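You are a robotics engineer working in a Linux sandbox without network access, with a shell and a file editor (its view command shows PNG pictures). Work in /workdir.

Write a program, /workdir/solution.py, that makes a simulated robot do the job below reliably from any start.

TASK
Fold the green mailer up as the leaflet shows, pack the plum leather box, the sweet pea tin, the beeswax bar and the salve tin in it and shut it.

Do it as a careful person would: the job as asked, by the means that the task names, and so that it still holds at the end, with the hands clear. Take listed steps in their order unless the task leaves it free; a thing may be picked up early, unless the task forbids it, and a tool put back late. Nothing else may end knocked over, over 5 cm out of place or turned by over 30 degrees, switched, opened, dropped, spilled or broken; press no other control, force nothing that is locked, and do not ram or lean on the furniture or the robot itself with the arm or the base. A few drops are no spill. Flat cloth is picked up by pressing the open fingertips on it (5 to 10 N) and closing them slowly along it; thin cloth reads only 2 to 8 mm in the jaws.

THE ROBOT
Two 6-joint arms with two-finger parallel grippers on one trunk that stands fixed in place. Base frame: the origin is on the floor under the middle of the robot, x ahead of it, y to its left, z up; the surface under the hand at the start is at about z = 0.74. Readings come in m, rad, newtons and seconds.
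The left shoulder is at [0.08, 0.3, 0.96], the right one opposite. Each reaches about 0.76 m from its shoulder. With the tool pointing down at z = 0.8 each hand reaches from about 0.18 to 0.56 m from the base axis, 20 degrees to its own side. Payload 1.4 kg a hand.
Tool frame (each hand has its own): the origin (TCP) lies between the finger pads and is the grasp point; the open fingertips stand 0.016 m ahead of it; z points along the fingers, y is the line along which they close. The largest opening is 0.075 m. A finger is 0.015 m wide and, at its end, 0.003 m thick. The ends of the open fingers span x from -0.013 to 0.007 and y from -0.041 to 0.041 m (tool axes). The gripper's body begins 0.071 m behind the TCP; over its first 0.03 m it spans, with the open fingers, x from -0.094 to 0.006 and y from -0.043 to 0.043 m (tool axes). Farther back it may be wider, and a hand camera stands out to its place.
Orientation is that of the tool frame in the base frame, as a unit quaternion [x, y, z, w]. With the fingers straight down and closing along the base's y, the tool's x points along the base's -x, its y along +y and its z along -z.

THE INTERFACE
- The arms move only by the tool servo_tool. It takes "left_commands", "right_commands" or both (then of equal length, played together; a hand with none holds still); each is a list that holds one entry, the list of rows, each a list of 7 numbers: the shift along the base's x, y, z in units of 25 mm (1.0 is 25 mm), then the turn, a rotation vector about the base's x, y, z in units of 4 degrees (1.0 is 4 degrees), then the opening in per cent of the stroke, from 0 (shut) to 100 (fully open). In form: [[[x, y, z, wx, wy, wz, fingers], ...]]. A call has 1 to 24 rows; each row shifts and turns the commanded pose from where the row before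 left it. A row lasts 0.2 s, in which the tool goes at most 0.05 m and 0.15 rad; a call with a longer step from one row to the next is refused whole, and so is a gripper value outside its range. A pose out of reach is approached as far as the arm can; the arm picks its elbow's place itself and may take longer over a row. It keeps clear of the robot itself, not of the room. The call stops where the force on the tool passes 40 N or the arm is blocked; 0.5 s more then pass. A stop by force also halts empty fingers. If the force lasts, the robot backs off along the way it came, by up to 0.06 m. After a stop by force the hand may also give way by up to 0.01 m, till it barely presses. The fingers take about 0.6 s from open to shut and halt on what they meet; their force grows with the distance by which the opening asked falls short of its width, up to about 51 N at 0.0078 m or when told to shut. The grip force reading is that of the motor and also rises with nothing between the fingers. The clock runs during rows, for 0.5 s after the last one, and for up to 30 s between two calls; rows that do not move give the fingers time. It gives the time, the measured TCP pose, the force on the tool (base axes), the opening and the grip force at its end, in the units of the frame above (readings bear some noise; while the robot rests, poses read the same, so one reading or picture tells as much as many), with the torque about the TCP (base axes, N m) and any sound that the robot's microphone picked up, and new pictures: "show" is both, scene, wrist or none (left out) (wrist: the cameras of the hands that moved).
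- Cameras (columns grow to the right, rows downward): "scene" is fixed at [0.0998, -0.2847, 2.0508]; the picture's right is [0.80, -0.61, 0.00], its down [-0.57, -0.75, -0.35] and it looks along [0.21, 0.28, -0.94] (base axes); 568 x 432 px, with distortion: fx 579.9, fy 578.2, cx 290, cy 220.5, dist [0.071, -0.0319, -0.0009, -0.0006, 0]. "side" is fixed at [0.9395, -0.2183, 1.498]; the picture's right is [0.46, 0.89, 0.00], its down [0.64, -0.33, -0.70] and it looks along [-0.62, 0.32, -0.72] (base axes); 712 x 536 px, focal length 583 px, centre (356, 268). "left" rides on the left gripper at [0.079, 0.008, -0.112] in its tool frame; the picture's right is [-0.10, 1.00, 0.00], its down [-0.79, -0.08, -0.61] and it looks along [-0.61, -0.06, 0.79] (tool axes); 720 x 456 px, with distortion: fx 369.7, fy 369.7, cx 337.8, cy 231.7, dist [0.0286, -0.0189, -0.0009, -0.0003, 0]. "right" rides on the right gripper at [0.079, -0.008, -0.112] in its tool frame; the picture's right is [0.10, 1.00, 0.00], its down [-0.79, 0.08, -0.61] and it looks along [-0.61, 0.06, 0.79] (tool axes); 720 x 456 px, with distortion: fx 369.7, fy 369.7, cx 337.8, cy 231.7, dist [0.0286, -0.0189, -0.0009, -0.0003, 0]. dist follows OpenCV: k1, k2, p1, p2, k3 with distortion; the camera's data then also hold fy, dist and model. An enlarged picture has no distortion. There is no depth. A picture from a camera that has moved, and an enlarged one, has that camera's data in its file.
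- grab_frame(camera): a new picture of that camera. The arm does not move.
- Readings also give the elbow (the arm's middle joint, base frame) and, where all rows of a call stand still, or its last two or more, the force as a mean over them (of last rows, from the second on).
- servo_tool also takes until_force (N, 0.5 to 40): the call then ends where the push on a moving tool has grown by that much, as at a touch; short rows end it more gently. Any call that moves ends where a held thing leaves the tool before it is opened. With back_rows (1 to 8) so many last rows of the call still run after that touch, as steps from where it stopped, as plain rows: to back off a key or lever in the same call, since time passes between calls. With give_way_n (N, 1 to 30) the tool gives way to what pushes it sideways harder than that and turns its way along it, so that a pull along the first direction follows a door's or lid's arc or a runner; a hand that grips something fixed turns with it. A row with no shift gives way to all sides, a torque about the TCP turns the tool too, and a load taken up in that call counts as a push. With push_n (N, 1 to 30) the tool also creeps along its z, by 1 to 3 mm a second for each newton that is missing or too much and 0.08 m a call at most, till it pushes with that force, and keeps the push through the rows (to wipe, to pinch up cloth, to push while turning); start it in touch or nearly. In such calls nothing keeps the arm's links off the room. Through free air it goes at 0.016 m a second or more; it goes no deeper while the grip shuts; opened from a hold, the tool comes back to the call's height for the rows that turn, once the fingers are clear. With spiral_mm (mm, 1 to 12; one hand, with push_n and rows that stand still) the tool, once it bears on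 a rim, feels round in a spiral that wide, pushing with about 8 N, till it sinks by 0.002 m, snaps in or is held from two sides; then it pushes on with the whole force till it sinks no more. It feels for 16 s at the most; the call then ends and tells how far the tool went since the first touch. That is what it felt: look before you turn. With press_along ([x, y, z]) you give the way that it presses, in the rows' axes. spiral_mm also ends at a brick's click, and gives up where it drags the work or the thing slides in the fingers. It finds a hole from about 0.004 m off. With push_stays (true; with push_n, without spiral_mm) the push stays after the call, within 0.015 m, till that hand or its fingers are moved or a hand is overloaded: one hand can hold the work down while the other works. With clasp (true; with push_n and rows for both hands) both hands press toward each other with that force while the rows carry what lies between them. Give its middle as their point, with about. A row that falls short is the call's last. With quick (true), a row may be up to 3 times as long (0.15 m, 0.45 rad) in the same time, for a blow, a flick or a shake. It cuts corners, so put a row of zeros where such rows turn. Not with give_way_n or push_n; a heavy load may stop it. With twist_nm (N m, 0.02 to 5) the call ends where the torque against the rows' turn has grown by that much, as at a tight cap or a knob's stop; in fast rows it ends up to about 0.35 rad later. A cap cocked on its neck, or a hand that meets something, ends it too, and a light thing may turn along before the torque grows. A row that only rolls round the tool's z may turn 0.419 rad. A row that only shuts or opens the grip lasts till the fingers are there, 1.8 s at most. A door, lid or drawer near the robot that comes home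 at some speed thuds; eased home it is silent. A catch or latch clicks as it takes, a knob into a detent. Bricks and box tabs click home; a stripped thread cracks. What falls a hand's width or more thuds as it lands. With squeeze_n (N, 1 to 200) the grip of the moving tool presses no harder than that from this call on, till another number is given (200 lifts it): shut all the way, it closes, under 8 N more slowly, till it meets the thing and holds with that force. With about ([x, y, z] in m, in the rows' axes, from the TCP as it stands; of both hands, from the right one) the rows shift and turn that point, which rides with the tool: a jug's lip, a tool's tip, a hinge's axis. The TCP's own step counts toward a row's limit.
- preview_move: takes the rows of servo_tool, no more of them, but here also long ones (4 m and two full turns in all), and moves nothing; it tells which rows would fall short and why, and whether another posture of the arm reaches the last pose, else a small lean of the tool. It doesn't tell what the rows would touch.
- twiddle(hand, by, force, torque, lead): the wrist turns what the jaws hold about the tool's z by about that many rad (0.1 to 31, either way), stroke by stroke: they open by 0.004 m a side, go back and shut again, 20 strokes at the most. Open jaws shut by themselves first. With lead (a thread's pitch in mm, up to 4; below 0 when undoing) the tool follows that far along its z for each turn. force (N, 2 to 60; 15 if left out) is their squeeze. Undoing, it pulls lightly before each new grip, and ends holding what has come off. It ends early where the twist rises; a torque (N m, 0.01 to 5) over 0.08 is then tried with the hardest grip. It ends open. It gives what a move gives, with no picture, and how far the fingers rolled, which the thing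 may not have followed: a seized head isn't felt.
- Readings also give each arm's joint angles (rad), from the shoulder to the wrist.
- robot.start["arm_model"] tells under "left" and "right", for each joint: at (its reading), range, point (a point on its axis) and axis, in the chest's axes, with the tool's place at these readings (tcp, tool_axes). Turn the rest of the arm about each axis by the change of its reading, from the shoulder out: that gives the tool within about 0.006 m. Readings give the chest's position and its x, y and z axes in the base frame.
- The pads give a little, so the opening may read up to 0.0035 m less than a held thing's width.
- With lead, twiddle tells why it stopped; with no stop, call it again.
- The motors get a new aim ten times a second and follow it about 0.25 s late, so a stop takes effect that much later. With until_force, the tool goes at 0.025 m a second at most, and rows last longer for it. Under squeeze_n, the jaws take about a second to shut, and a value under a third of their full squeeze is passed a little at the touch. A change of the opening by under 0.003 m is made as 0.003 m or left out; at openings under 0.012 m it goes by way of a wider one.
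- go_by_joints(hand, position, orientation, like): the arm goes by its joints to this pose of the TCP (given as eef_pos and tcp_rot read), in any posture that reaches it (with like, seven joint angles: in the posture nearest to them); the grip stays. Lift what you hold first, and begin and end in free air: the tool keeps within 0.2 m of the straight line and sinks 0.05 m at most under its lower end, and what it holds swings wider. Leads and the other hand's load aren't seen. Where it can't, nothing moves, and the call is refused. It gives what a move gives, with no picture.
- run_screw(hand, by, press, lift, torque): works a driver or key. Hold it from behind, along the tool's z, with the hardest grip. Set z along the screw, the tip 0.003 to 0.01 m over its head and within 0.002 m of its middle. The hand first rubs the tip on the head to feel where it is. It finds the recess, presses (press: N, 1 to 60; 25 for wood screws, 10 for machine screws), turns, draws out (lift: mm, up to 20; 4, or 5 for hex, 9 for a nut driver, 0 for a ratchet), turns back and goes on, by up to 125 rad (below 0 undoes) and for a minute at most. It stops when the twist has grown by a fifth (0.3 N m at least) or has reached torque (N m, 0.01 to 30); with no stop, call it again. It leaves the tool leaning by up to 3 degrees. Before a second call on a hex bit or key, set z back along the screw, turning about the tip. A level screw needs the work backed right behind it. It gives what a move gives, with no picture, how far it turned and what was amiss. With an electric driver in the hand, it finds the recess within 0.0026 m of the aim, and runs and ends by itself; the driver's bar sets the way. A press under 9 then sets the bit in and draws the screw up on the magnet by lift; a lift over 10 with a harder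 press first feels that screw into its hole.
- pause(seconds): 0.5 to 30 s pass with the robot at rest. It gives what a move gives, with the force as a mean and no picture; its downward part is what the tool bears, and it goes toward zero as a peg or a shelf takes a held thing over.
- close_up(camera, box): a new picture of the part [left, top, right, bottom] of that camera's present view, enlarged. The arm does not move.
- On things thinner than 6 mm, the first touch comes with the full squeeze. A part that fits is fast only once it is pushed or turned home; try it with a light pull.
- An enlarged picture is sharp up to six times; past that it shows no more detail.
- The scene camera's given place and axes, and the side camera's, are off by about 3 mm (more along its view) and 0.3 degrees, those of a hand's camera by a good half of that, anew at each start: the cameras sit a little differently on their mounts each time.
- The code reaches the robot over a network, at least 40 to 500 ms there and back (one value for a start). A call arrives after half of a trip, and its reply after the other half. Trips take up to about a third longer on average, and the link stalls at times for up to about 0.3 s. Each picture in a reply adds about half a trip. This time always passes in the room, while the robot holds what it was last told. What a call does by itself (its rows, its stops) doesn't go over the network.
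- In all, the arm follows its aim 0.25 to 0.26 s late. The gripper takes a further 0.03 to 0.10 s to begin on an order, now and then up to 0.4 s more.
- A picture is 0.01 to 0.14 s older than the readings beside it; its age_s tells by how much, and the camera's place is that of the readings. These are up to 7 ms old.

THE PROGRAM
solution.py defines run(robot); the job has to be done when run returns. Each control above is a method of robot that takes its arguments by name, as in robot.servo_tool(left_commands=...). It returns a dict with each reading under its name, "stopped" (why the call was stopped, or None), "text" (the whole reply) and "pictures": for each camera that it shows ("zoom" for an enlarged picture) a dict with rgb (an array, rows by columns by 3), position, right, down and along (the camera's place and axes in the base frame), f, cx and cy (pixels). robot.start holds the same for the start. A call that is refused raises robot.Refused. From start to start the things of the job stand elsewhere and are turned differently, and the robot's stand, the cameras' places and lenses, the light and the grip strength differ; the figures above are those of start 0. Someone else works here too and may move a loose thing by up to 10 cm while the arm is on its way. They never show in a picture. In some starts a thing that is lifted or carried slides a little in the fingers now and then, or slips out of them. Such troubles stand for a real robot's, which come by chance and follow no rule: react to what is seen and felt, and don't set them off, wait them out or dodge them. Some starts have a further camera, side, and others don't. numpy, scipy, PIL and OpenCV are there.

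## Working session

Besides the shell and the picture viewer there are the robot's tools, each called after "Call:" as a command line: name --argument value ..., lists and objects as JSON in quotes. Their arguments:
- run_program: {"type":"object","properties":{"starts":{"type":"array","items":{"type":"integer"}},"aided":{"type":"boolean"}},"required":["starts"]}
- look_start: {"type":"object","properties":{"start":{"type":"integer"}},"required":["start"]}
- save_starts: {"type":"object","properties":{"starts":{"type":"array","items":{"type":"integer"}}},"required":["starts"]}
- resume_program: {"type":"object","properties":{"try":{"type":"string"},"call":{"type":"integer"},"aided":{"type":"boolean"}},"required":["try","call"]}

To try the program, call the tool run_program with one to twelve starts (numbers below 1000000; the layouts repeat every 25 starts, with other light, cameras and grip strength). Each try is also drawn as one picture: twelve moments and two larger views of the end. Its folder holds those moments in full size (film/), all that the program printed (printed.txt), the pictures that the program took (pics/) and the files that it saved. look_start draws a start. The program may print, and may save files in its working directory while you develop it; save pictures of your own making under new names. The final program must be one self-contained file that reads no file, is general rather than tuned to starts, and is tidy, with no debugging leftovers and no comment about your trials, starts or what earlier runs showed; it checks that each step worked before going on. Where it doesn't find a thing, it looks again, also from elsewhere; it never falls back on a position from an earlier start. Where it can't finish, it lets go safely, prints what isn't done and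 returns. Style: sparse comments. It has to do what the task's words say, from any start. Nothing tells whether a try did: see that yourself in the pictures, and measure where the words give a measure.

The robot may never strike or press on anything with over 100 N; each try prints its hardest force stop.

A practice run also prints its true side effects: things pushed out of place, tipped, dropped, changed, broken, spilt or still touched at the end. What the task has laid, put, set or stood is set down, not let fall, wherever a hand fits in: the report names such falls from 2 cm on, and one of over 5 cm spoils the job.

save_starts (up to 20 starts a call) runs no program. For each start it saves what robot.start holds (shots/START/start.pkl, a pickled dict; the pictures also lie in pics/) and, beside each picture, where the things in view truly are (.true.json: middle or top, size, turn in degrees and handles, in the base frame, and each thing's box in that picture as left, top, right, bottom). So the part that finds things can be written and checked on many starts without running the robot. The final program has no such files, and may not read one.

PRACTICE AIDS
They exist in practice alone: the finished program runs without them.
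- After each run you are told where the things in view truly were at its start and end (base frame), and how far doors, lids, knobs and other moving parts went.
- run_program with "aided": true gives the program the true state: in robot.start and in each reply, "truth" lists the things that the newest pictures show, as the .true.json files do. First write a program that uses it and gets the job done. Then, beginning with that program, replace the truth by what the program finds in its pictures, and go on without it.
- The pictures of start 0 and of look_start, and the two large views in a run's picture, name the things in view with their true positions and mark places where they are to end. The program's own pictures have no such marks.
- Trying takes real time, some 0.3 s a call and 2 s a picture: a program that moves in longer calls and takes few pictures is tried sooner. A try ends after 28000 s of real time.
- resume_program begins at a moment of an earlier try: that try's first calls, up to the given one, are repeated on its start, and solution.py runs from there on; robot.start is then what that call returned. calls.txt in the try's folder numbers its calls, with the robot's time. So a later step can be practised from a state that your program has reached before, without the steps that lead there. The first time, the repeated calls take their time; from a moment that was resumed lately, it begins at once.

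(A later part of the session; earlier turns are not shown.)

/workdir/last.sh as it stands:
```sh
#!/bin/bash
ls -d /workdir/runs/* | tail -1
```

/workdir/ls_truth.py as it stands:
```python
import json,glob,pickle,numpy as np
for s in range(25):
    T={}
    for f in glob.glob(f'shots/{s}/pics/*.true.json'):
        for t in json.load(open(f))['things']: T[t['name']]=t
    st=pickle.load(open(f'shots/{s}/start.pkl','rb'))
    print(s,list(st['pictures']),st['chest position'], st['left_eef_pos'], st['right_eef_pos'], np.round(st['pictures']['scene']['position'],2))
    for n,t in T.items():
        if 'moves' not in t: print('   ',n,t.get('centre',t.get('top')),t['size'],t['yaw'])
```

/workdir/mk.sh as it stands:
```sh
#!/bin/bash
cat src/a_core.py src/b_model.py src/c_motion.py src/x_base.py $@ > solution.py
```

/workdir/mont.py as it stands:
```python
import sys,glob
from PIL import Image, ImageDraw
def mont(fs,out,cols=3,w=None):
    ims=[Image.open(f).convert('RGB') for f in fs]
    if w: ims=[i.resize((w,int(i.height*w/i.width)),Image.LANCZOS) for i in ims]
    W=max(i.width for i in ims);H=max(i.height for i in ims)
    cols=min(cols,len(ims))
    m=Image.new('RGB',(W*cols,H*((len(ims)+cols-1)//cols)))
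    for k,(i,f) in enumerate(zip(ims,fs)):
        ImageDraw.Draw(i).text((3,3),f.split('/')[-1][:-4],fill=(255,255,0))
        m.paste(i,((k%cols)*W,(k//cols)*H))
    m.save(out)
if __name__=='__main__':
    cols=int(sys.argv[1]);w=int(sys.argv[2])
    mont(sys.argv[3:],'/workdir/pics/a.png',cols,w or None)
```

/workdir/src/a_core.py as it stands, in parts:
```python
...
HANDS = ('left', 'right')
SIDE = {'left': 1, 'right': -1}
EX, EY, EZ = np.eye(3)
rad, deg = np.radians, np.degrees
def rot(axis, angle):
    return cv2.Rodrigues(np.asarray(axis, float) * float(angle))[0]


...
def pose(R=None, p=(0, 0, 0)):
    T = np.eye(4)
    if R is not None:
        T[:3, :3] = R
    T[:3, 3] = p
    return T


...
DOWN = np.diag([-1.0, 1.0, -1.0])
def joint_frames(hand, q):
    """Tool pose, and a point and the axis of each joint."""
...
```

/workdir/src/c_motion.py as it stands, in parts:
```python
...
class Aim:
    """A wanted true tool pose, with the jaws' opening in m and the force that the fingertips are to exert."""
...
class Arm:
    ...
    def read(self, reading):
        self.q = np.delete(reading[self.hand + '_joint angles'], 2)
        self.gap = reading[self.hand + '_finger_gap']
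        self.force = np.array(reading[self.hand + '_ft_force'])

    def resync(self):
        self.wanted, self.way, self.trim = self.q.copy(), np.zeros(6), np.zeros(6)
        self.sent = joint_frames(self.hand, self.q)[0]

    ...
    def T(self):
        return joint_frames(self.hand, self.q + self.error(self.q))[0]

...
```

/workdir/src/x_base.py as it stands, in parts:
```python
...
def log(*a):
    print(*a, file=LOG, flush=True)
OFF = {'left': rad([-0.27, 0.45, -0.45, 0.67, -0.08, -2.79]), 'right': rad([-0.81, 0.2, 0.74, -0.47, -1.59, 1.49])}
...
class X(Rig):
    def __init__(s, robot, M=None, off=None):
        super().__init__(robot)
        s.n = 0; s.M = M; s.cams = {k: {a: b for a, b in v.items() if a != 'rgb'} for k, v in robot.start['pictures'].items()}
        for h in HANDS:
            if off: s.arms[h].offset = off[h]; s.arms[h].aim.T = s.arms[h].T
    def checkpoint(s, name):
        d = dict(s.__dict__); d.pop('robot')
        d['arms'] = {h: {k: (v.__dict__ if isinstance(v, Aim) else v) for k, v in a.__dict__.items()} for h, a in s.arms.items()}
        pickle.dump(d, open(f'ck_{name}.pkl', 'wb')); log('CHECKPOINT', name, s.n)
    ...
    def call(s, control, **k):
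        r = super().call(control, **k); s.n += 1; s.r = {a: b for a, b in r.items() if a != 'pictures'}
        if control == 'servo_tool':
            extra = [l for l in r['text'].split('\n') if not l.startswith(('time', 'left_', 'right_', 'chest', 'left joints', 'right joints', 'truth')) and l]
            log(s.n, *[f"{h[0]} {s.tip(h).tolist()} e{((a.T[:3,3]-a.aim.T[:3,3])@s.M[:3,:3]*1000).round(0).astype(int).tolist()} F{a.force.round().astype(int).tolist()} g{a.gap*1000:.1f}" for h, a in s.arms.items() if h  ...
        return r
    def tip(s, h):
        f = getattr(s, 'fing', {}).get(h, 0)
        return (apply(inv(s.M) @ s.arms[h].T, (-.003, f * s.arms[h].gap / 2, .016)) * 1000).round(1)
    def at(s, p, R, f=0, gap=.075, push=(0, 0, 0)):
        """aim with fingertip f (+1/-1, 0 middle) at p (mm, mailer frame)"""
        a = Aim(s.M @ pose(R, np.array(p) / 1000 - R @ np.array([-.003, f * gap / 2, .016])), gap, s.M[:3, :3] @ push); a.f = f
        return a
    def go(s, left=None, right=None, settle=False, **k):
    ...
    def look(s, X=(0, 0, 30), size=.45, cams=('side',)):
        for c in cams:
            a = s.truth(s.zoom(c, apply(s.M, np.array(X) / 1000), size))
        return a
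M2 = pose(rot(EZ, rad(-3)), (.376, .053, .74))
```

```bash
cd /workdir && cat exp.py && cat runs/010_start2/log.txt && cat runs/010_start2/calls.txt | head -40 && ls runs/010_start2 runs/010_start2/pics runs/009_start2; python ls_truth.py 2>&1 | head -60
```

```text
def run(robot):
    x=X(robot,M2,OFF)
    Rh=DOWN
    R=rot(EX,rad(-15))@DOWN
    A=lambda y,z,F=(0,0,0):x.at((-92,y,z),R,1,push=F)
    x.go(left=A(178,120),right=x.at((-40,-30,120),Rh))
    x.go(left=A(178,15),right=x.at((-40,-30,15),Rh))
    x.go(left=A(176,-2),right=x.at((-40,-30,1),Rh,push=(0,0,-12)),step=.003)
    z0=x.tip('left')[2]
    x.go(left=[A(174,z0),A(166,z0,(0,0,-.5)),A(166,z0,(0,-2,-.5)),A(166,z0,(0,-4,-.5))],step=.003,rest=1)
    y0=x.tip('left')[1]
    arc=lambda t,r=61.8,F=4:A(y0-61.8+r*np.cos(rad(t)),z0+r*np.sin(rad(t)),(0,-F*np.cos(rad(t)),-F*np.sin(rad(t))))
    L=lambda:x.look((-90,120,20),.25)
    for t in (10,20,30):
        x.go(left=[arc(t-5),arc(t)],step=.004); L()
    x.go(left=[A(150,22,(0,-2,0)),A(140,20)],step=.004); L()
    for y,z in ((125,20),(105,35),(86,35),(70,25)):
        x.go(left=[A(135,20),A(y,z)],step=.008); L()
        x.go(left=[A(135,20),A(175,8)],step=.008); L()
    x.call('pause',seconds=20); x.look((-90,120,20),.25,('side','scene'))
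    x.checkpoint('front')
1 l [-99.0, 180.8, 120.7] e[-6, 2, 0] F[1, 0, 3] g75.1 r [-44.4, -33.9, 117.0] e[-4, -4, -3] F[-5, -6, -1] g75.1  
2 l [-100.9, 180.1, 14.4] e[-8, 2, -1] F[0, -1, 2] g75.1 r [-46.4, -34.3, 11.8] e[-6, -4, -3] F[1, 1, 2] g75.1  
3 l [-94.9, 177.2, -0.2] e[-3, 1, 2] F[2, 2, 8] g75.1 r [-45.6, -33.4, -0.2] e[-5, -3, -1] F[0, -1, 14] g74.9  
4 l [-91.6, 167.2, 0.9] e[0, 1, 1] F[-2, 6, 2] g75.1  
5 l [-90.6, 166.7, 8.7] e[1, 0, -2] F[0, 3, -3] g75.1  
   TRUTH 6 ([0, 0, 1], 0, 0) Lfe:7
7 l [-91.3, 164.8, 17.8] e[0, 1, -3] F[0, 3, -2] g75.1  
   TRUTH 8 ([0, 0, 1], 0, 0) Lfe:16
9 l [-90.1, 151.0, 28.6] e[2, -7, -1] F[0, 0, -3] g75.1  
   TRUTH 10 ([0, 0, 1], 0, 0) Lfe:3
11 l [-91.5, 140.5, 19.3] e[1, 1, -1] F[-2, 2, 2] g75.1  
   TRUTH 12 ([0, 0, 1], 0, 0) Lfe:3
13 l [-93.3, 126.2, 18.0] e[-1, 1, -2] F[-3, 2, 2] g75.1  
   TRUTH 14 ([0, 0, 1], 0, 0) Lfe:3
15 l [-93.6, 175.1, 7.7] e[-1, 0, 0] F[0, -2, 2] g75.1  
   TRUTH 16 ([0, 0, 1], 0, 0) Lfe:3
17 l [-93.0, 117.5, 27.8] e[-1, 12, -7] F[-1, 1, -3] g75.1  ['left hand out of reach, approached as far as the arm can: row 10 (row 10: the arm would meet the other arm; short by 0.007 m and 0.0 rad)']
   TRUTH 18 ([0, 0, 1], 0, 0) Lfe:3
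19 l [-93.4, 187.1, 1.2] e[-1, 12, -7] F[1, -2, 2] g75.1  
   TRUTH 20 ([0, 0, 1], 0, 0) Lfe:3
21 l [-94.3, 115.0, 22.9] e[-2, 29, -12] F[0, 1, -3] g75.1  ['left hand out of reach, approached as far as the arm can: row 12 (row 12: the arm would meet the other arm; short by 0.007 m and 0.017 rad)']
   TRUTH 22 ([0, 0, 1], 0, 0) Lfe:3
23 l [-88.1, 201.9, 3.5] e[3, 27, -4] F[0, -1, 2] g75.1  
   TRUTH 24 ([0, 0, 1], 0, 0) Lfe:3
25 l [-89.5, 110.9, 19.4] e[2, 41, -5] F[-4, 2, 1] g75.1  ['left hand out of reach, approached as far as the arm can: row 14 (row 14: the arm would meet the other arm; short by 0.006 m and 0.0 rad)']
   TRUTH 26 ([0, 0, 1], 0, 0) Lfe:3
27 l [-88.3, 214.8, 2.2] e[3, 40, -6] F[0, 0, 2] g75.1  
   TRUTH 28 ([0, 0, 1], 0, 0) Lfe:3
   TRUTH 30 ([0, 1, 1], 0, 0) Lfe:3
   TRUTH 31 ([0, 1, 1], 0, 0) Lfe:3
CHECKPOINT front 31
1 2.0 s servo_tool
2 3.8 s servo_tool
3 5.9 s servo_tool
4 8.1 s servo_tool
5 9.7 s servo_tool
6 10.1 s close_up
7 11.8 s servo_tool
8 12.2 s close_up
9 13.9 s servo_tool
10 14.3 s close_up
11 16.8 s servo_tool
12 17.1 s close_up
13 18.7 s servo_tool
14 19.0 s close_up
15 21.6 s servo_tool
16 22.0 s close_up
17 25.0 s servo_tool
18 25.3 s close_up
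19 28.5 s servo_tool
20 28.8 s close_up
21 32.2 s servo_tool
22 32.7 s close_up
23 36.2 s servo_tool
24 36.6 s close_up
25 40.5 s servo_tool
26 40.8 s close_up
27 44.8 s servo_tool
28 45.2 s close_up
29 66.2 s pause
30 66.5 s close_up
31 67.0 s close_up
runs/009_start2:
calls.txt
ck_front.pkl
film
film.png
log.txt
pics
printed.txt
solution.py

runs/010_start2:
calls.txt
ck_front.pkl
film
film.png
log.txt
pics
printed.txt
solution.py

runs/010_start2/pics:
000_left.json
000_left.png
000_right.json
000_right.png
000_scene.json
000_scene.png
000_side.json
000_side.png
007_zoom.json
007_zoom.png
010_zoom.json
010_zoom.png
012_zoom.json
012_zoom.png
014_zoom.json
014_zoom.png
017_zoom.json
017_zoom.png
019_zoom.json
019_zoom.png
022_zoom.json
022_zoom.png
024_zoom.json
024_zoom.png
027_zoom.json
027_zoom.png
029_zoom.json
029_zoom.png
032_zoom.json
032_zoom.png
034_zoom.json
034_zoom.png
037_zoom.json
037_zoom.png
038_zoom.json
038_zoom.png
0 ['scene', 'right', 'left', 'side'] [0.0, 0.0, 0.9599] [0.3365, 0.3094, 0.9732] [0.2698, -0.0055, 0.952] [ 0.1  -0.28  2.05]
    green mailer [0.307, 0.091, 0.741] [0.216, 0.133, 0.003] -65.0
    plum leather box [0.274, -0.234, 0.749] [0.07, 0.045, 0.018] 180.0
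    green mailer inside [0.311, 0.093, 0.743] [0.172, 0.106] -65.0
    sweet pea tin [0.347, 0.413, 0.748] [0.06, 0.042, 0.017] -140.0
    beeswax bar [0.235, 0.408, 0.748] [0.07, 0.03, 0.017] -164.0
    salve tin [0.429, -0.227, 0.749] [0.048, 0.048, 0.018] 118.0
1 ['scene', 'right', 'left', 'side'] [0.0001, 0.0, 0.9601] [0.2539, 0.0964, 1.0184] [0.3575, -0.1645, 0.9511] [ 0.6  -0.21  2.09]
    green mailer [0.306, 0.019, 0.741] [0.216, 0.133, 0.003] -115.0
    plum leather box [0.306, -0.288, 0.749] [0.07, 0.045, 0.018] 147.0
    green mailer inside [0.309, 0.017, 0.743] [0.172, 0.106] -115.0
    sweet pea tin [0.523, 0.296, 0.748] [0.06, 0.042, 0.017] 126.0
    beeswax bar [0.272, 0.287, 0.748] [0.07, 0.03, 0.017] 133.0
    salve tin [0.419, -0.253, 0.749] [0.048, 0.048, 0.018] -115.0
2 ['scene', 'right', 'left', 'side'] [0.0001, 0.0001, 0.9601] [0.2996, 0.1459, 1.0027] [0.322, -0.0849, 0.9514] [0.41 0.17 2.13]
    green mailer [0.376, 0.053, 0.741] [0.216, 0.133, 0.003] -93.0
    plum leather box [0.579, -0.196, 0.749] [0.07, 0.045, 0.018] 85.0
    green mailer inside [0.38, 0.053, 0.743] [0.172, 0.106] -93.0
    sweet pea tin [0.381, 0.348, 0.748] [0.06, 0.042, 0.017] 174.0
    beeswax bar [0.437, 0.411, 0.748] [0.07, 0.03, 0.017] 12.0
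    salve tin [0.448, -0.283, 0.749] [0.048, 0.048, 0.018] 20.0
3 ['scene', 'right', 'left', 'side'] [-0.0001, -0.0001, 0.9601] [0.3294, 0.2134, 0.9509] [0.2683, -0.0465, 0.9511] [0.09 0.65 1.5 ]
    green mailer [0.345, 0.069, 0.741] [0.216, 0.133, 0.003] -101.0
    plum leather box [0.273, -0.259, 0.749] [0.07, 0.045, 0.018] 51.0
    green mailer inside [0.349, 0.068, 0.743] [0.172, 0.106] -101.0
    sweet pea tin [0.563, 0.361, 0.748] [0.06, 0.042, 0.017] 32.0
    beeswax bar [0.267, 0.359, 0.748] [0.07, 0.03, 0.017] 65.0
    salve tin [0.377, -0.264, 0.749] [0.048, 0.048, 0.018] -146.0
4 ['scene', 'right', 'left', 'side'] [-0.0, -0.0, 0.9599] [0.322, 0.0807, 0.9516] [0.3036, -0.1363, 0.9957] [0.14 0.64 1.47]
    green mailer [0.302, -0.008, 0.741] [0.216, 0.133, 0.003] -94.0
    plum leather box [0.213, -0.353, 0.749] [0.07, 0.045, 0.018] -156.0
    green mailer inside [0.306, -0.008, 0.743] [0.172, 0.106] -94.0
    sweet pea tin [0.552, 0.236, 0.748] [0.06, 0.042, 0.017] -67.0
    beeswax bar [0.294, 0.314, 0.748] [0.07, 0.03, 0.017] -131.0
    salve tin [0.347, -0.422, 0.749] [0.048, 0.048, 0.018] -24.0
5 ['scene', 'right', 'left', 'side'] [0.0, -0.0, 0.96] [0.3162, 0.0997, 0.9827] [0.3651, -0.2073, 0.951] [ 0.35 -0.23  1.75]
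    green mailer [0.435, -0.029, 0.741] [0.216, 0.133, 0.003] -87.0
    plum leather box [0.317, -0.266, 0.749] [0.07, 0.045, 0.018] 168.0
    green mailer inside [0.439, -0.029, 0.743] [0.172, 0.106] -87.0
    sweet pea tin [0.622, 0.295, 0.748] [0.06, 0.042, 0.017] -74.0
    beeswax bar [0.33, 0.32, 0.748] [0.07, 0.03, 0.017] 165.0
    salve tin [0.59, -0.34, 0.749] [0.048, 0.048, 0.018] -118.0
6 ['scene', 'right', 'left', 'side'] [0.0001, 0.0, 0.9599] [0.3034, 0.55, 0.9513] [0.2672, -0.0616, 0.9845] [ 0.29 -0.05  1.79]
    green mailer [0.415, 0.062, 0.741] [0.216, 0.133, 0.003] -81.0
    plum leather box [0.373, -0.25, 0.749] [0.07, 0.045, 0.018] 156.0
    green mailer inside [0.419, 0.063, 0.743] [0.172, 0.106] -81.0
    sweet pea tin [0.52, 0.322, 0.748] [0.06, 0.042, 0.017] 42.0
    beeswax bar [0.615, 0.308, 0.748] [0.07, 0.03, 0.017] 116.0
    salve tin [0.679, -0.222, 0.749] [0.048, 0.048, 0.018] -55.0
7 ['scene', 'right', 'left', 'side'] [0.0002, 0.0, 0.9602] [0.2584, 0.0987, 1.0098] [0.256, -0.4754, 0.989] [ 0.15 -0.34  1.73]
    green mailer [0.341, -0.006, 0.741] [0.216, 0.133, 0.003] -101.0
    plum leather box [0.475, -0.307, 0.749] [0.07, 0.045, 0.018] -4.0
    green mailer inside [0.345, -0.007, 0.743] [0.172, 0.106] -101.0
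    sweet pea tin [0.507, 0.215, 0.748] [0.06, 0.042, 0.017] 89.0
    beeswax bar [0.261, 0.277, 0.748] [0.07, 0.03, 0.017] -127.0
    salve tin [0.59, -0.316, 0.749] [0.048, 0.048, 0.018] -139.0
    leaflet [0.371, -0.75, 0.873] [0.42, 0.193, 0.265] 90.0
8 ['scene', 'right', 'left', 'side'] [-0.0001, -0.0001, 0.9599] [0.2704, 0.0436, 0.9523] [0.3168, -0.2347, 0.9501] [ 0.33 -0.14  1.77]
    green mailer [0.434, -0.129, 0.741] [0.216, 0.133, 0.003] -101.0
    plum leather box [0.402, -0.475, 0.749] [0.07, 0.045, 0.018] 125.0
```

View /workdir/shots/2/pics/000_side.png

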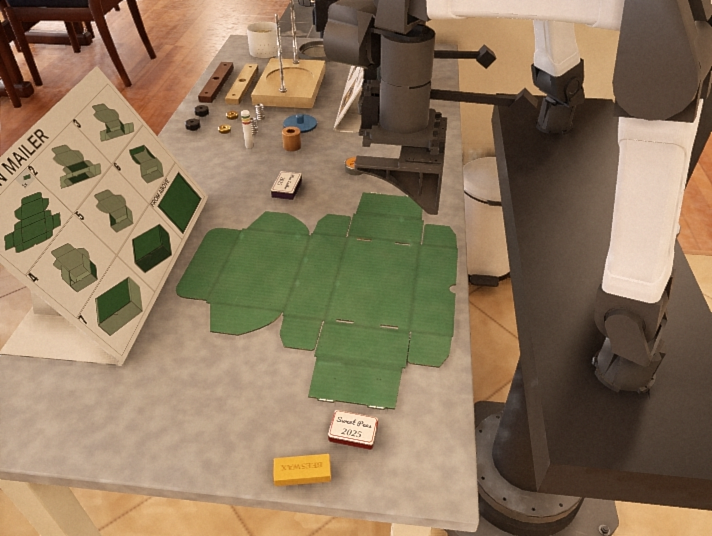

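```bash
cd /workdir && cat > exp.py <<'EOF'
def run(robot):
    x=X(robot,M2,OFF)
    def ear(h,px,th,F,closed=False,follow=0):
        s=SIDE[h]; o=[k for k in HANDS if k!=h][0]
        Rh=rot(EX,rad(s*15))@DOWN
        g=0 if closed else .075
        def A(y,z,Fv=(0,0,0),t=0):
            R=rot(EX,rad(-s*(th-follow*t)))@DOWN
            a=x.at((px,s*y,z),R,s,gap=g,push=np.array(Fv)*(1,s,1))
            return a
        H=lambda z,F=0:x.at((np.sign(px)*40,-s*70,z),Rh,gap=0,push=(0,0,-F))
        e=3 if closed else 0
        x.go(**{h:A(180,70),o:H(70)})
        x.go(**{h:A(180,15),o:H(15)},step=.015)
        x.go(**{h:A(178,-2),o:H(1,12)},step=.003)
        z0=x.tip(h)[2]
        x.go(**{h:[A(176,z0),A(166+e,z0,(0,0,-.5)),A(166+e,z0,(0,-F/2,-.5)),A(166+e,z0,(0,-F,-.5))]},step=.003,rest=1)
        y0=x.tip(h)[1]*s
        x.look((px,s*165,5),.08)
        arc=lambda t,r=61.8:A(y0-61.8+r*np.cos(rad(t)),z0+r*np.sin(rad(t)),(0,-F*np.cos(rad(t)),-F*np.sin(rad(t))),t)
        L=lambda:x.look((px,s*130,20),.2)
        x.go(**{h:[arc(t) for t in range(4,45,4)]},step=.006); L()
        x.go(**{h:[A(185,45,t=44)]},step=.01); L()
        x.go(**{h:A(185,70),o:H(70)})
    ear('left',-95,5,4)
    ear('left',95,5,8)
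    ear('right',-95,15,8)
    ear('right',95,0,6,True,.5)
    log(robot.preview_move(left_commands=[[[0,0,-20,0,0,0,0]]])['text'])
    log(robot.preview_move(left_commands=[[[0,0,0,0,0,0,0]]])['text'])
    x.checkpoint('ears')
EOF
./mk.sh exp.py
```

```text
(no output)
```

Call:
run_program --starts '[2]' --aided true

```text
start 2: the program crashed; ended at 58 s after 35 calls; force stops 0; side effects: gift box is still touched; gift box right back ear is still touched; picture: runs/011_start2/film.png
truly, at the start (base frame, m): green mailer middle [0.376, 0.053, 0.741], turned -93.0 degrees; plum leather box middle [0.579, -0.196, 0.749], turned 85.0 degrees; green mailer inside top [0.38, 0.053, 0.743], turned -93.0 degrees; sweet pea tin middle [0.381, 0.348, 0.748], turned 174.0 degrees; beeswax bar middle [0.437, 0.411, 0.748], turned 12.0 degrees; salve tin middle [0.448, -0.283, 0.749], turned 20.0 degrees; green mailer right outer wall middle [0.369, -0.089, 0.741], turned to 0.0 degrees (shut 90.0, open 0.0); green mailer right front ear middle [0.27, -0.076, 0.741], turned to -0.0 degrees (shut 90.0, open 0.0); green mailer right wall top middle [0.367, -0.126, 0.741], turned to 0.0 degrees (shut 90.0, open 0.0); green mailer right inner wall middle [0.365, -0.163, 0.741], turned to 0.0 degrees (shut 90.0, open 0.0); green mailer right back ear middle [0.468, -0.087, 0.741], turned to 0.0 degrees (shut 90.0, open 0.0); green mailer front wall middle [0.276, 0.058, 0.741], turned to 0.0 degrees (shut 90.0, open 0.0); green mailer left front ear middle [0.284, 0.193, 0.741], turned to -0.0 degrees (shut 90.0, open 0.0); green mailer left outer wall middle [0.384, 0.196, 0.741], turned to 0.0 degrees (shut 90.0, open 0.0); green mailer left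 wall top middle [0.386, 0.233, 0.741], turned to 0.0 degrees (shut 90.0, open 0.0); green mailer back wall middle [0.477, 0.048, 0.741], turned to -0.0 degrees (shut 90.0, open 0.0)
truly, at the end (base frame, m): green mailer middle [0.377, 0.051, 0.741], turned -94.0 degrees; plum leather box middle [0.579, -0.196, 0.749], turned 85.0 degrees; green mailer inside top [0.381, 0.05, 0.743], turned -94.0 degrees; sweet pea tin middle [0.381, 0.348, 0.748], turned 174.0 degrees; beeswax bar middle [0.437, 0.411, 0.748], turned 12.0 degrees; salve tin middle [0.448, -0.283, 0.749], turned 20.0 degrees; green mailer right back ear middle [0.467, -0.09, 0.741], turned to -0.0 degrees (shut 90.0, open 0.0); green mailer left outer wall middle [0.386, 0.193, 0.742], turned to 0.0 degrees (shut 90.0, open 0.0); green mailer left back ear middle [0.484, 0.179, 0.748], turned to 11.7 degrees (shut 90.0, open 0.0); green mailer right wall top middle [0.365, -0.129, 0.742], turned to -0.0 degrees (shut 90.0, open 0.0); green mailer right outer wall middle [0.368, -0.092, 0.742], turned to 0.0 degrees (shut 90.0, open 0.0); green mailer right inner wall middle [0.363, -0.166, 0.742], turned to -0.0 degrees (shut 90.0, open 0.0); green mailer back wall middle [0.477, 0.044, 0.741], turned to 0.0 degrees (shut 90.0, open 0.0); green mailer left wall top middle [0.388, 0.23, 0.742], turned to 0.0 degrees (shut 90.0, open 0.0); green mailer right lid wing middle [0.569, -0.084, 0.742], turned to 0.0 degrees (shut 90.0, open 0.0); green mailer left front ear middle [0.286, 0.19, 0.749], turned to 15.3 degrees (shut 90.0, open 0.0)
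truly, parts that move: green mailer right outer wall turns from 90 (shut) to 0 (open) degrees: 0 at the start, 0 to 0 on the way, 0 at the end; green mailer right front ear turns from 90 (shut) to 0 (open) degrees: -0 at the start, -0 to 5.3 on the way, 5.3 at the end; green mailer right wall top turns from 90 (shut) to 0 (open) degrees: 0 at the start, 0 to 0 on the way, -0 at the end; green mailer right inner wall turns from 90 (shut) to 0 (open) degrees: 0 at the start, 0 to 0 on the way, -0 at the end; green mailer right back ear turns from 90 (shut) to 0 (open) degrees: 0 at the start, 0 to 0 on the way, -0 at the end; green mailer front wall turns from 90 (shut) to 0 (open) degrees: 0 at the start, 0 to 0 on the way, 0 at the end; green mailer left front ear turns from 90 (shut) to 0 (open) degrees: -0 at the start, -0 to 38.9 on the way, 15.3 at the end; green mailer left outer wall turns from 90 (shut) to 0 (open) degrees: 0 at the start, 0 to 0 on the way, 0 at the end
Traceback (most recent call last):
  File "solution.py", line 547, in run
    ear('right',95,0,6,True,.5)
    ~~~^^^^^^^^^^^^^^^^^^^^^^^^
  File "solution.py", line 541, in ear
    x.go(**{h:[arc(t) for t in range(4,45,4)]},step=.006); L()
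    ~~~~^^^^^^^^^^^^^^^^^^^^^^^^^^^^^^^^^^^^^^^^^^^^^^^^^
  File "solution.py", line 495, in go
    r = s.move(P, **k)
  File "solution.py", line 421, in move
    sent = {hand: self.arms[hand].command(aim) for hand, aim in moment.items()}
                  ~~~~~~~~~~~~~~~~~~~~~~~^^^^^
  File "solution.py", line 364, in command
    raise Failure(f'the {self.hand} hand cannot reach that far')
<run_path>.Failure: the right hand cannot reach that far
```

```bash
cd /workdir; d=$(./last.sh); cat $d/log.txt; python mont.py 4 400 $d/pics/*zoom.png
```

```text
1 l [-104.3, 182.4, 71.4] e[-9, 2, 1] F[1, -1, 3] g75.1 r [-44.2, -75.1, 67.9] e[-4, -5, -2] F[1, -1, 2] g0.0  
2 l [-102.4, 181.9, 14.1] e[-7, 2, -1] F[0, -1, 2] g75.1 r [-45.3, -72.2, 13.1] e[-5, -2, -2] F[1, 0, 3] g0.0  
3 l [-97.6, 178.6, -0.5] e[-2, 1, 1] F[0, 2, 7] g75.1 r [-49.7, -77.6, -1.6] e[-9, -7, -2] F[2, -1, 16] g0.0  
4 l [-96.8, 166.5, -0.3] e[-2, 0, 0] F[-2, 6, 2] g75.1  
   TRUTH 5 ([0, 0, 1], 0, 0) 
6 l [-96.2, 153.8, 39.6] e[-1, 4, -3] F[0, 6, -1] g75.1  
   TRUTH 7 ([0, 0, 1], 0, 0) Lfe:39
8 l [-96.8, 183.3, 43.4] e[-1, -2, -1] F[3, -2, -2] g75.1  
   TRUTH 9 ([0, 0, 1], 0, 0) Lfe:15
10 l [-93.9, 183.7, 68.3] e[1, -1, -1] F[-1, -1, -3] g75.1 r [-33.8, -65.2, 73.1] e[6, 5, 3] F[0, -1, -1] g0.0  
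11 l [98.7, 178.8, 66.2] e[3, -1, -4] F[-6, 1, 0] g75.1 r [39.1, -71.1, 67.7] e[-1, -1, -2] F[-6, -4, 0] g0.0  
12 l [91.0, 180.2, 12.7] e[-4, 0, -2] F[0, -1, 2] g75.1 r [35.8, -73.7, 10.7] e[-4, -3, -4] F[0, 0, 0] g0.0  
13 l [92.9, 177.5, -1.7] e[-2, 0, 0] F[0, 2, 4] g75.1 r [32.3, -77.0, -1.8] e[-7, -7, -3] F[0, 0, 15] g0.0  
14 l [91.7, 164.3, -1.4] e[-3, -2, 0] F[-4, 10, 4] g75.1  
   TRUTH 15 ([0, 0, 1], 0, 0) 
16 l [95.6, 152.5, 32.9] e[0, 5, -9] F[0, 7, 0] g75.1  
   TRUTH 17 ([1, -2, 1], -1, 0) Lbe:33
18 l [97.9, 181.2, 41.8] e[3, -3, -2] F[6, 0, -1] g75.1  
   TRUTH 19 ([1, -2, 1], -1, 0) Lbe:12
20 l [93.8, 182.4, 67.6] e[-1, -2, -2] F[-1, -1, -2] g75.1 r [50.7, -69.0, 75.2] e[10, 1, 5] F[0, -2, 0] g0.0  
21 l [-44.8, 72.0, 68.8] e[-5, 2, -1] F[3, -1, -1] g0.0 r [-97.0, -181.8, 70.0] e[-2, -2, 0] F[4, 1, -1] g74.9  
22 l [-47.0, 70.9, 13.3] e[-7, 1, -2] F[1, 0, 1] g0.0 r [-100.8, -182.9, 14.3] e[-5, -3, -1] F[0, 0, 2] g74.9  
23 l [-48.1, 72.6, 1.2] e[-8, 2, 0] F[-1, 2, 19] g0.0 r [-96.9, -180.1, -2.4] e[-2, -2, -1] F[2, -1, 5] g74.9  
24 r [-94.7, -164.5, -1.6] e[0, 2, 1] F[-2, -9, 3] g75.1  
   TRUTH 25 ([1, -3, 1], -1, 0) Lbe:12 Lfe:15
26 r [-86.0, -129.0, 37.0] e[8, 17, -2] F[0, 0, -3] g74.9  
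   TRUTH 27 ([1, -3, 1], -1, 0) Lbe:12 Lfe:15 Rfe:5
28 r [-97.1, -182.3, 44.4] e[-2, 2, 0] F[4, 3, 0] g74.9  
   TRUTH 29 ([1, -3, 1], -1, 0) Lbe:12 Lfe:15 Rfe:5
30 l [-33.1, 67.5, 70.7] e[6, -2, 1] F[0, 0, -1] g0.0 r [-95.0, -183.3, 68.8] e[0, 1, -1] F[-1, 0, -2] g74.9  
31 l [38.8, 70.7, 67.5] e[-1, 1, -2] F[-6, 1, 0] g0.0 r [97.7, -179.1, 66.4] e[2, 1, -4] F[-6, -2, 0] g0.0  
32 l [34.5, 70.7, 13.5] e[-5, 1, -1] F[0, 0, 2] g0.0 r [92.6, -183.1, 12.7] e[-2, -3, -2] F[0, 0, 3] g0.0  
33 l [33.6, 73.0, 0.5] e[-6, 3, 0] F[1, 0, 16] g0.0 r [90.0, -181.6, -4.5] e[-5, -3, -2] F[-2, -2, 4] g0.0  
34 r [92.0, -168.8, -3.6] e[-3, 0, 1] F[-8, -10, 2] g0.0  
   TRUTH 35 ([1, -2, 1], -1, 0) Lbe:12 Lfe:15
   TIGHT right None
```

View /workdir/pics/a.png

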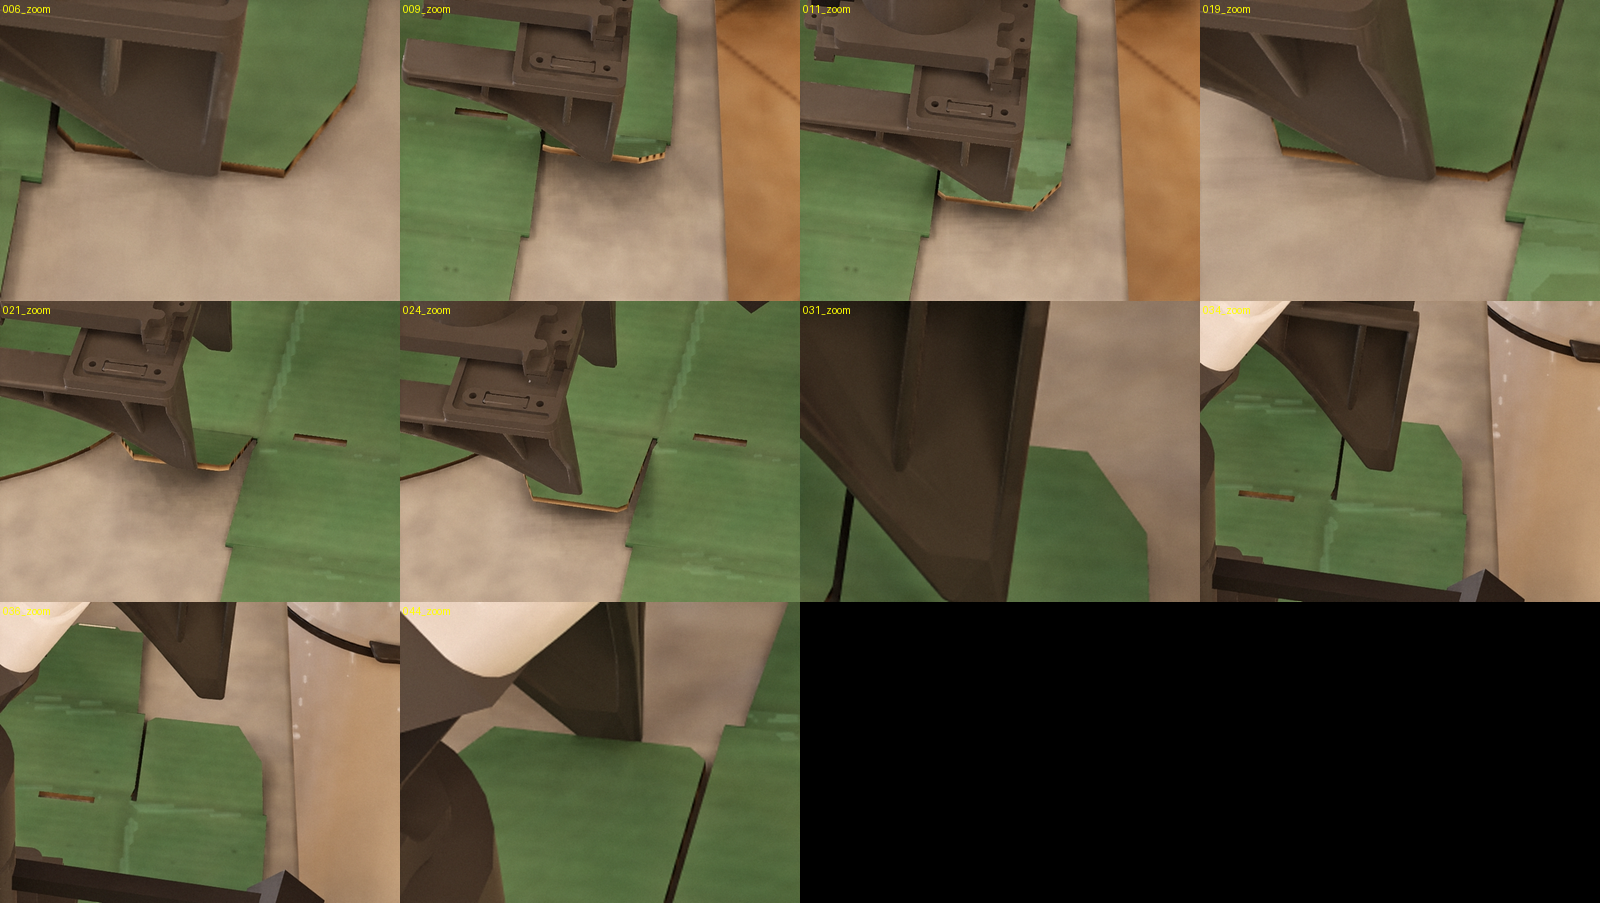

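```bash
cd /workdir && python - <<'EOF'
s=open('src/x_base.py').read()
s=s.replace("    def tip(s, h):","""    def sync(s, h):
        a = s.arms[h]; T = joint_frames(h, a.q)[0]
        r = s.call('go_by_joints', hand=h, position=T[:3, 3].tolist(), orientation=Rot.from_matrix(T[:3, :3]).as_quat().tolist())
        a.resync(); a.sent = T; a.aim = Aim(a.T, a.aim.gap); log('sync', h, r['time'], (a.T[:3,3]-T[:3,3]).round(4))
    def tip(s, h):""")
open('src/x_base.py','w').write(s)
EOF
cat > exp.py <<'EOF'
def run(robot):
    x=X(robot,pose(rot(EZ,rad(-4)),(.377,.051,.74)),OFF)
    x.sync('left');x.sync('right')
    log(robot.preview_move(left_commands=[[[0,0,-20,0,0,0,0]]])['text'])
    log(robot.preview_move(left_commands=[[[0,0,0,0,0,0,0]]])['text'])
    px=-92
    Rh=rot(EX,rad(15))@DOWN
    H=lambda z,F=0:x.at((-30,-75,z),Rh,gap=0,push=(0,0,-F))
    R=rot(EX,rad(-10))@DOWN
    A=lambda y,z,F=(0,0,0):x.at((px,y,z),R,gap=0,push=F)
    x.go(left=A(185,70),right=H(60))
    x.go(left=A(180,5),right=H(10),step=.015)
    x.go(left=A(166,4),right=H(1,12),step=.004)
    def P(t):
        r=61.8
        if t<80: return A(104.8+r*np.cos(rad(t))+1.5,1.4+r*np.sin(rad(t))-12)
        return A(104.8+50*np.cos(rad(t))+4*np.sin(rad(t)),1.4+50*np.sin(rad(t))-2*np.cos(rad(t)))
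    L=lambda:x.look((px,110,30),.25).get('Lfe',0)
    cur=15
    for t in (60,90,120,150,172):
        ts=list(np.arange(cur,t,8))+[t]
        x.go(left=[P(a) for a in ts],step=.01); L()
        x.go(left=[P(a) for a in ts[::-1]],step=.02); 
        x.go(left=A(185,max(5,55*np.sin(rad(cur))-10)),step=.02); cur=L()
    x.call('pause',seconds=20);L()
    x.checkpoint('ears')
EOF
./mk.sh exp.py
```

```text
(no output)
```

Call:
resume_program --try "runs/011_start2" --call 20 --aided true

```text
start 2: the program crashed; ended at 45 s after 8 calls; force stops 0; side effects: gift box is still touched; gift box left front ear is still touched; picture: runs/012_start2/film.png
truly, at the start (base frame, m): green mailer middle [0.376, 0.053, 0.741], turned -93.0 degrees; plum leather box middle [0.579, -0.196, 0.749], turned 85.0 degrees; green mailer inside top [0.38, 0.053, 0.743], turned -93.0 degrees; sweet pea tin middle [0.381, 0.348, 0.748], turned 174.0 degrees; beeswax bar middle [0.437, 0.411, 0.748], turned 12.0 degrees; salve tin middle [0.448, -0.283, 0.749], turned 20.0 degrees; green mailer right outer wall middle [0.369, -0.089, 0.741], turned to 0.0 degrees (shut 90.0, open 0.0); green mailer right front ear middle [0.27, -0.076, 0.741], turned to -0.0 degrees (shut 90.0, open 0.0); green mailer right wall top middle [0.367, -0.126, 0.741], turned to 0.0 degrees (shut 90.0, open 0.0); green mailer right inner wall middle [0.365, -0.163, 0.741], turned to 0.0 degrees (shut 90.0, open 0.0); green mailer right back ear middle [0.468, -0.087, 0.741], turned to 0.0 degrees (shut 90.0, open 0.0); green mailer front wall middle [0.276, 0.058, 0.741], turned to 0.0 degrees (shut 90.0, open 0.0); green mailer left front ear middle [0.284, 0.193, 0.741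], turned to -0.0 degrees (shut 90.0, open 0.0); green mailer left outer wall middle [0.384, 0.196, 0.741], turned to 0.0 degrees (shut 90.0, open 0.0); green mailer left wall top middle [0.386, 0.233, 0.741], turned to 0.0 degrees (shut 90.0, open 0.0); green mailer back wall middle [0.477, 0.048, 0.741], turned to -0.0 degrees (shut 90.0, open 0.0)
truly, at the end (base frame, m): green mailer middle [0.377, 0.05, 0.741], turned -94.0 degrees; plum leather box middle [0.579, -0.196, 0.749], turned 85.0 degrees; green mailer inside top [0.381, 0.05, 0.743], turned -94.0 degrees; sweet pea tin middle [0.381, 0.348, 0.748], turned 174.0 degrees; beeswax bar middle [0.437, 0.411, 0.748], turned 12.0 degrees; salve tin middle [0.448, -0.283, 0.749], turned 20.0 degrees; green mailer left front ear middle [0.285, 0.177, 0.767], turned to 57.6 degrees (shut 90.0, open 0.0); green mailer right outer wall middle [0.368, -0.092, 0.742], turned to 0.0 degrees (shut 90.0, open 0.0); green mailer right front ear middle [0.269, -0.078, 0.742], turned to 0.0 degrees (shut 90.0, open 0.0); green mailer right wall top middle [0.366, -0.129, 0.742], turned to -0.0 degrees (shut 90.0, open 0.0); green mailer front wall middle [0.277, 0.056, 0.742], turned to 0.0 degrees (shut 90.0, open 0.0); green mailer left outer wall middle [0.385, 0.192, 0.742], turned to -0.0 degrees (shut 90.0, open 0.0); green mailer left wall top middle [0.388, 0.23, 0.742], turned to 0.0 degrees (shut 90.0, open 0.0); green mailer left inner wall middle [0.39, 0.266, 0.742], turned to 0.0 degrees (shut 90.0, open 0.0); green mailer right inner wall middle [0.363, -0.166, 0.742], turned to -0.0 degrees (shut 90.0, open 0.0); green mailer right back ear middle [0.467, -0.091, 0.742], turned to 0.0 degrees (shut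 90.0, open 0.0)
truly, parts that move: green mailer right outer wall turns from 90 (shut) to 0 (open) degrees: 0 at the start, 0 to 0 on the way, 0 at the end; green mailer right front ear turns from 90 (shut) to 0 (open) degrees: -0 at the start, -0 to -0 on the way, 0 at the end; green mailer right wall top turns from 90 (shut) to 0 (open) degrees: 0 at the start, 0 to 0 on the way, -0 at the end; green mailer right inner wall turns from 90 (shut) to 0 (open) degrees: 0 at the start, 0 to 0 on the way, -0 at the end; green mailer right back ear turns from 90 (shut) to 0 (open) degrees: 0 at the start, 0 to 0 on the way, 0 at the end; green mailer front wall turns from 90 (shut) to 0 (open) degrees: 0 at the start, 0 to 0 on the way, 0 at the end; green mailer left front ear turns from 90 (shut) to 0 (open) degrees: -0 at the start, -0 to 57.6 on the way, 57.6 at the end; green mailer left outer wall turns from 90 (shut) to 0 (open) degrees: 0 at the start, 0 to 0 on the way, -0 at the end
Traceback (most recent call last):
  File "solution.py", line 545, in run
    x.go(left=[P(a) for a in ts],step=.01); L()
                                            ~^^
  File "solution.py", line 541, in <lambda>
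    L=lambda:x.look((px,110,30),.25).get('Lfe',0)
             ~~~~~~^^^^^^^^^^^^^^^^^
  File "solution.py", line 521, in look
    a = s.truth(s.zoom(c, apply(s.M, np.array(X) / 1000), size))
                ~~~~~~^^^^^^^^^^^^^^^^^^^^^^^^^^^^^^^^^^^^^^^^^
  File "solution.py", line 503, in zoom
    p = s.cams[cam]
        ~~~~~~^^^^^
KeyError: 'side'
```

```bash
cd /workdir; d=$(./last.sh); cat $d/log.txt; python mont.py 4 300 $d/pics/*zoom.png
```

```text
sync left 33.8 [-0.0029  0.0034 -0.0015]
sync right 34.9 [-0.0005 -0.0019 -0.0027]
left hand would fall short: row 1 (row 1: joint 2 at its end (1 is at the shoulder); short by 0.13 m and 0.0 rad; no clear posture reaches the last pose from here)
every row is in reach
3 l [-95.6, 184.6, 69.3] e[-3, 0, -1] F[3, -2, 0] g0.0 r [-32.7, -77.3, 58.5] e[-3, -2, -1] F[5, 3, -1] g0.0  
4 l [-97.9, 180.0, 5.1] e[-6, 0, 0] F[1, 2, 2] g0.0 r [-34.1, -76.7, 7.9] e[-4, -2, -2] F[2, 0, 2] g0.0  
5 l [-98.2, 166.8, 1.8] e[-6, 1, -2] F[-2, 1, 3] g0.0 r [-35.0, -81.6, -1.7] e[-5, -6, -3] F[-1, 0, 16] g0.0  
6 l [-95.7, 140.8, 42.0] e[-3, 3, -1] F[-1, 2, -3] g0.0  Traceback (most recent call last):
  File "/workdir/mont.py", line 15, in <module>
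    mont(sys.argv[3:],'/workdir/pics/a.png',cols,w or None)
    ~~~~^^^^^^^^^^^^^^^^^^^^^^^^^^^^^^^^^^^^^^^^^^^^^^^^^^^
  File "/workdir/mont.py", line 4, in mont
    ims=[Image.open(f).convert('RGB') for f in fs]
         ~~~~~~~~~~^^^
    fp = builtins.open(filename, "rb")
FileNotFoundError: [Errno 2] No such file or directory: '/workdir/runs/012_start2/pics/*zoom.png'
```

```bash
cd /workdir && python - <<'EOF'
s=open('src/x_base.py').read()
s=s.replace("        p = s.cams[cam]\n","        if cam not in s.cams: s.cams[cam] = {a: b for a, b in s.call('grab_frame', camera=cam)['pictures'][cam].items() if a != 'rgb'}\n        p = s.cams[cam]\n")
s=s.replace("robot.start['pictures'].items()","(robot.start.get('pictures') or {}).items()")
open('src/x_base.py','w').write(s)
EOF
cat >> src/x_base.py <<'EOF'
def guard(f):
    def run(robot):
        try: f(robot)
        except Exception:
            import traceback; log(traceback.format_exc()[-900:])
    return run
EOF
sed -i 's/^def run(robot)/@guard\ndef run(robot)/' exp.py; ./mk.sh exp.py
```

```text
(no output)
```

Call:
resume_program --try "runs/011_start2" --call 20 --aided true

```text
start 2: the program ran to its end; ended at 109 s after 35 calls; force stops 0; side effects: gift box is still touched; picture: runs/013_start2/film.png
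truly, at the start (base frame, m): green mailer middle [0.376, 0.053, 0.741], turned -93.0 degrees; plum leather box middle [0.579, -0.196, 0.749], turned 85.0 degrees; green mailer inside top [0.38, 0.053, 0.743], turned -93.0 degrees; sweet pea tin middle [0.381, 0.348, 0.748], turned 174.0 degrees; beeswax bar middle [0.437, 0.411, 0.748], turned 12.0 degrees; salve tin middle [0.448, -0.283, 0.749], turned 20.0 degrees; green mailer right outer wall middle [0.369, -0.089, 0.741], turned to 0.0 degrees (shut 90.0, open 0.0); green mailer right front ear middle [0.27, -0.076, 0.741], turned to -0.0 degrees (shut 90.0, open 0.0); green mailer right wall top middle [0.367, -0.126, 0.741], turned to 0.0 degrees (shut 90.0, open 0.0); green mailer right inner wall middle [0.365, -0.163, 0.741], turned to 0.0 degrees (shut 90.0, open 0.0); green mailer right back ear middle [0.468, -0.087, 0.741], turned to 0.0 degrees (shut 90.0, open 0.0); green mailer front wall middle [0.276, 0.058, 0.741], turned to 0.0 degrees (shut 90.0, open 0.0); green mailer left front ear middle [0.284, 0.193, 0.741], turned to -0.0 degrees (shut 90.0, open 0.0); green mailer left outer wall middle [0.384, 0.196, 0.741], turned to 0.0 degrees (shut 90.0, open 0.0); green mailer left wall top middle [0.386, 0.233, 0.741], turned to 0.0 degrees (shut 90.0, open 0.0); green mailer back wall middle [0.477, 0.048, 0.741], turned to -0.0 degrees (shut 90.0, open 0.0)
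truly, at the end (base frame, m): green mailer middle [0.377, 0.05, 0.741], turned -94.0 degrees; plum leather box middle [0.579, -0.196, 0.749], turned 85.0 degrees; green mailer inside top [0.381, 0.05, 0.743], turned -94.0 degrees; sweet pea tin middle [0.381, 0.348, 0.748], turned 174.0 degrees; beeswax bar middle [0.437, 0.411, 0.748], turned 12.0 degrees; salve tin middle [0.448, -0.283, 0.749], turned 20.0 degrees; green mailer right outer wall middle [0.368, -0.092, 0.742], turned to 0.0 degrees (shut 90.0, open 0.0); green mailer right front ear middle [0.269, -0.078, 0.742], turned to 0.0 degrees (shut 90.0, open 0.0); green mailer left front ear middle [0.284, 0.16, 0.772], turned to 92.5 degrees (shut 90.0, open 0.0); green mailer right wall top middle [0.366, -0.129, 0.742], turned to -0.0 degrees (shut 90.0, open 0.0); green mailer front wall middle [0.277, 0.057, 0.741], turned to 0.0 degrees (shut 90.0, open 0.0); green mailer left wall top middle [0.388, 0.23, 0.742], turned to 0.0 degrees (shut 90.0, open 0.0); green mailer left inner wall middle [0.39, 0.267, 0.742], turned to -0.0 degrees (shut 90.0, open 0.0); green mailer left outer wall middle [0.385, 0.193, 0.742], turned to -0.0 degrees (shut 90.0, open 0.0); green mailer right inner wall middle [0.363, -0.166, 0.742], turned to -0.0 degrees (shut 90.0, open 0.0); green mailer right back ear middle [0.467, -0.09, 0.742], turned to 0.0 degrees (shut 90.0, open 0.0)
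truly, parts that move: green mailer right outer wall turns from 90 (shut) to 0 (open) degrees: 0 at the start, 0 to 0 on the way, 0 at the end; green mailer right front ear turns from 90 (shut) to 0 (open) degrees: -0 at the start, -0 to -0 on the way, 0 at the end; green mailer right wall top turns from 90 (shut) to 0 (open) degrees: 0 at the start, 0 to 0 on the way, -0 at the end; green mailer right inner wall turns from 90 (shut) to 0 (open) degrees: 0 at the start, 0 to 0 on the way, -0 at the end; green mailer right back ear turns from 90 (shut) to 0 (open) degrees: 0 at the start, 0 to 0 on the way, 0 at the end; green mailer front wall turns from 90 (shut) to 0 (open) degrees: 0 at the start, 0 to 0 on the way, 0 at the end; green mailer left front ear turns from 90 (shut) to 0 (open) degrees: -0 at the start, -0 to 171 on the way, 92.5 at the end; green mailer left outer wall turns from 90 (shut) to 0 (open) degrees: 0 at the start, 0 to 0 on the way, -0 at the end
```

```bash
cd /workdir; d=$(./last.sh); grep -v '^[0-9]' $d/log.txt; python mont.py 4 300 $d/pics/*zoom.png
```

```text
sync left 33.8 [-0.0029  0.0034 -0.0015]
sync right 34.9 [-0.0005 -0.0019 -0.0027]
left hand would fall short: row 1 (row 1: joint 2 at its end (1 is at the shoulder); short by 0.13 m and 0.0 rad; no clear posture reaches the last pose from here)
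every row is in reach
   TRUTH 8 ([0, -1, 1], 0, 0) Lfe:58
   TRUTH 11 ([0, -1, 1], 0, 0) Lfe:24
   TRUTH 13 ([0, -1, 1], 0, 0) Lfe:84
   TRUTH 16 ([0, -1, 1], 0, 0) Lfe:43
   TRUTH 18 ([0, -1, 1], 0, 0) Lfe:114
   TRUTH 21 ([0, -1, 1], 0, 0) Lfe:59
   TRUTH 23 ([0, -1, 1], 0, 0) Lfe:148
   TRUTH 26 ([0, -1, 1], 0, 0) Lfe:79
   TRUTH 28 ([0, -1, 1], 0, 0) Lfe:171
   TRUTH 31 ([0, -1, 1], 0, 0) Lfe:92
   TRUTH 33 ([0, -1, 1], 0, 0) Lfe:92
CHECKPOINT ears 33
```

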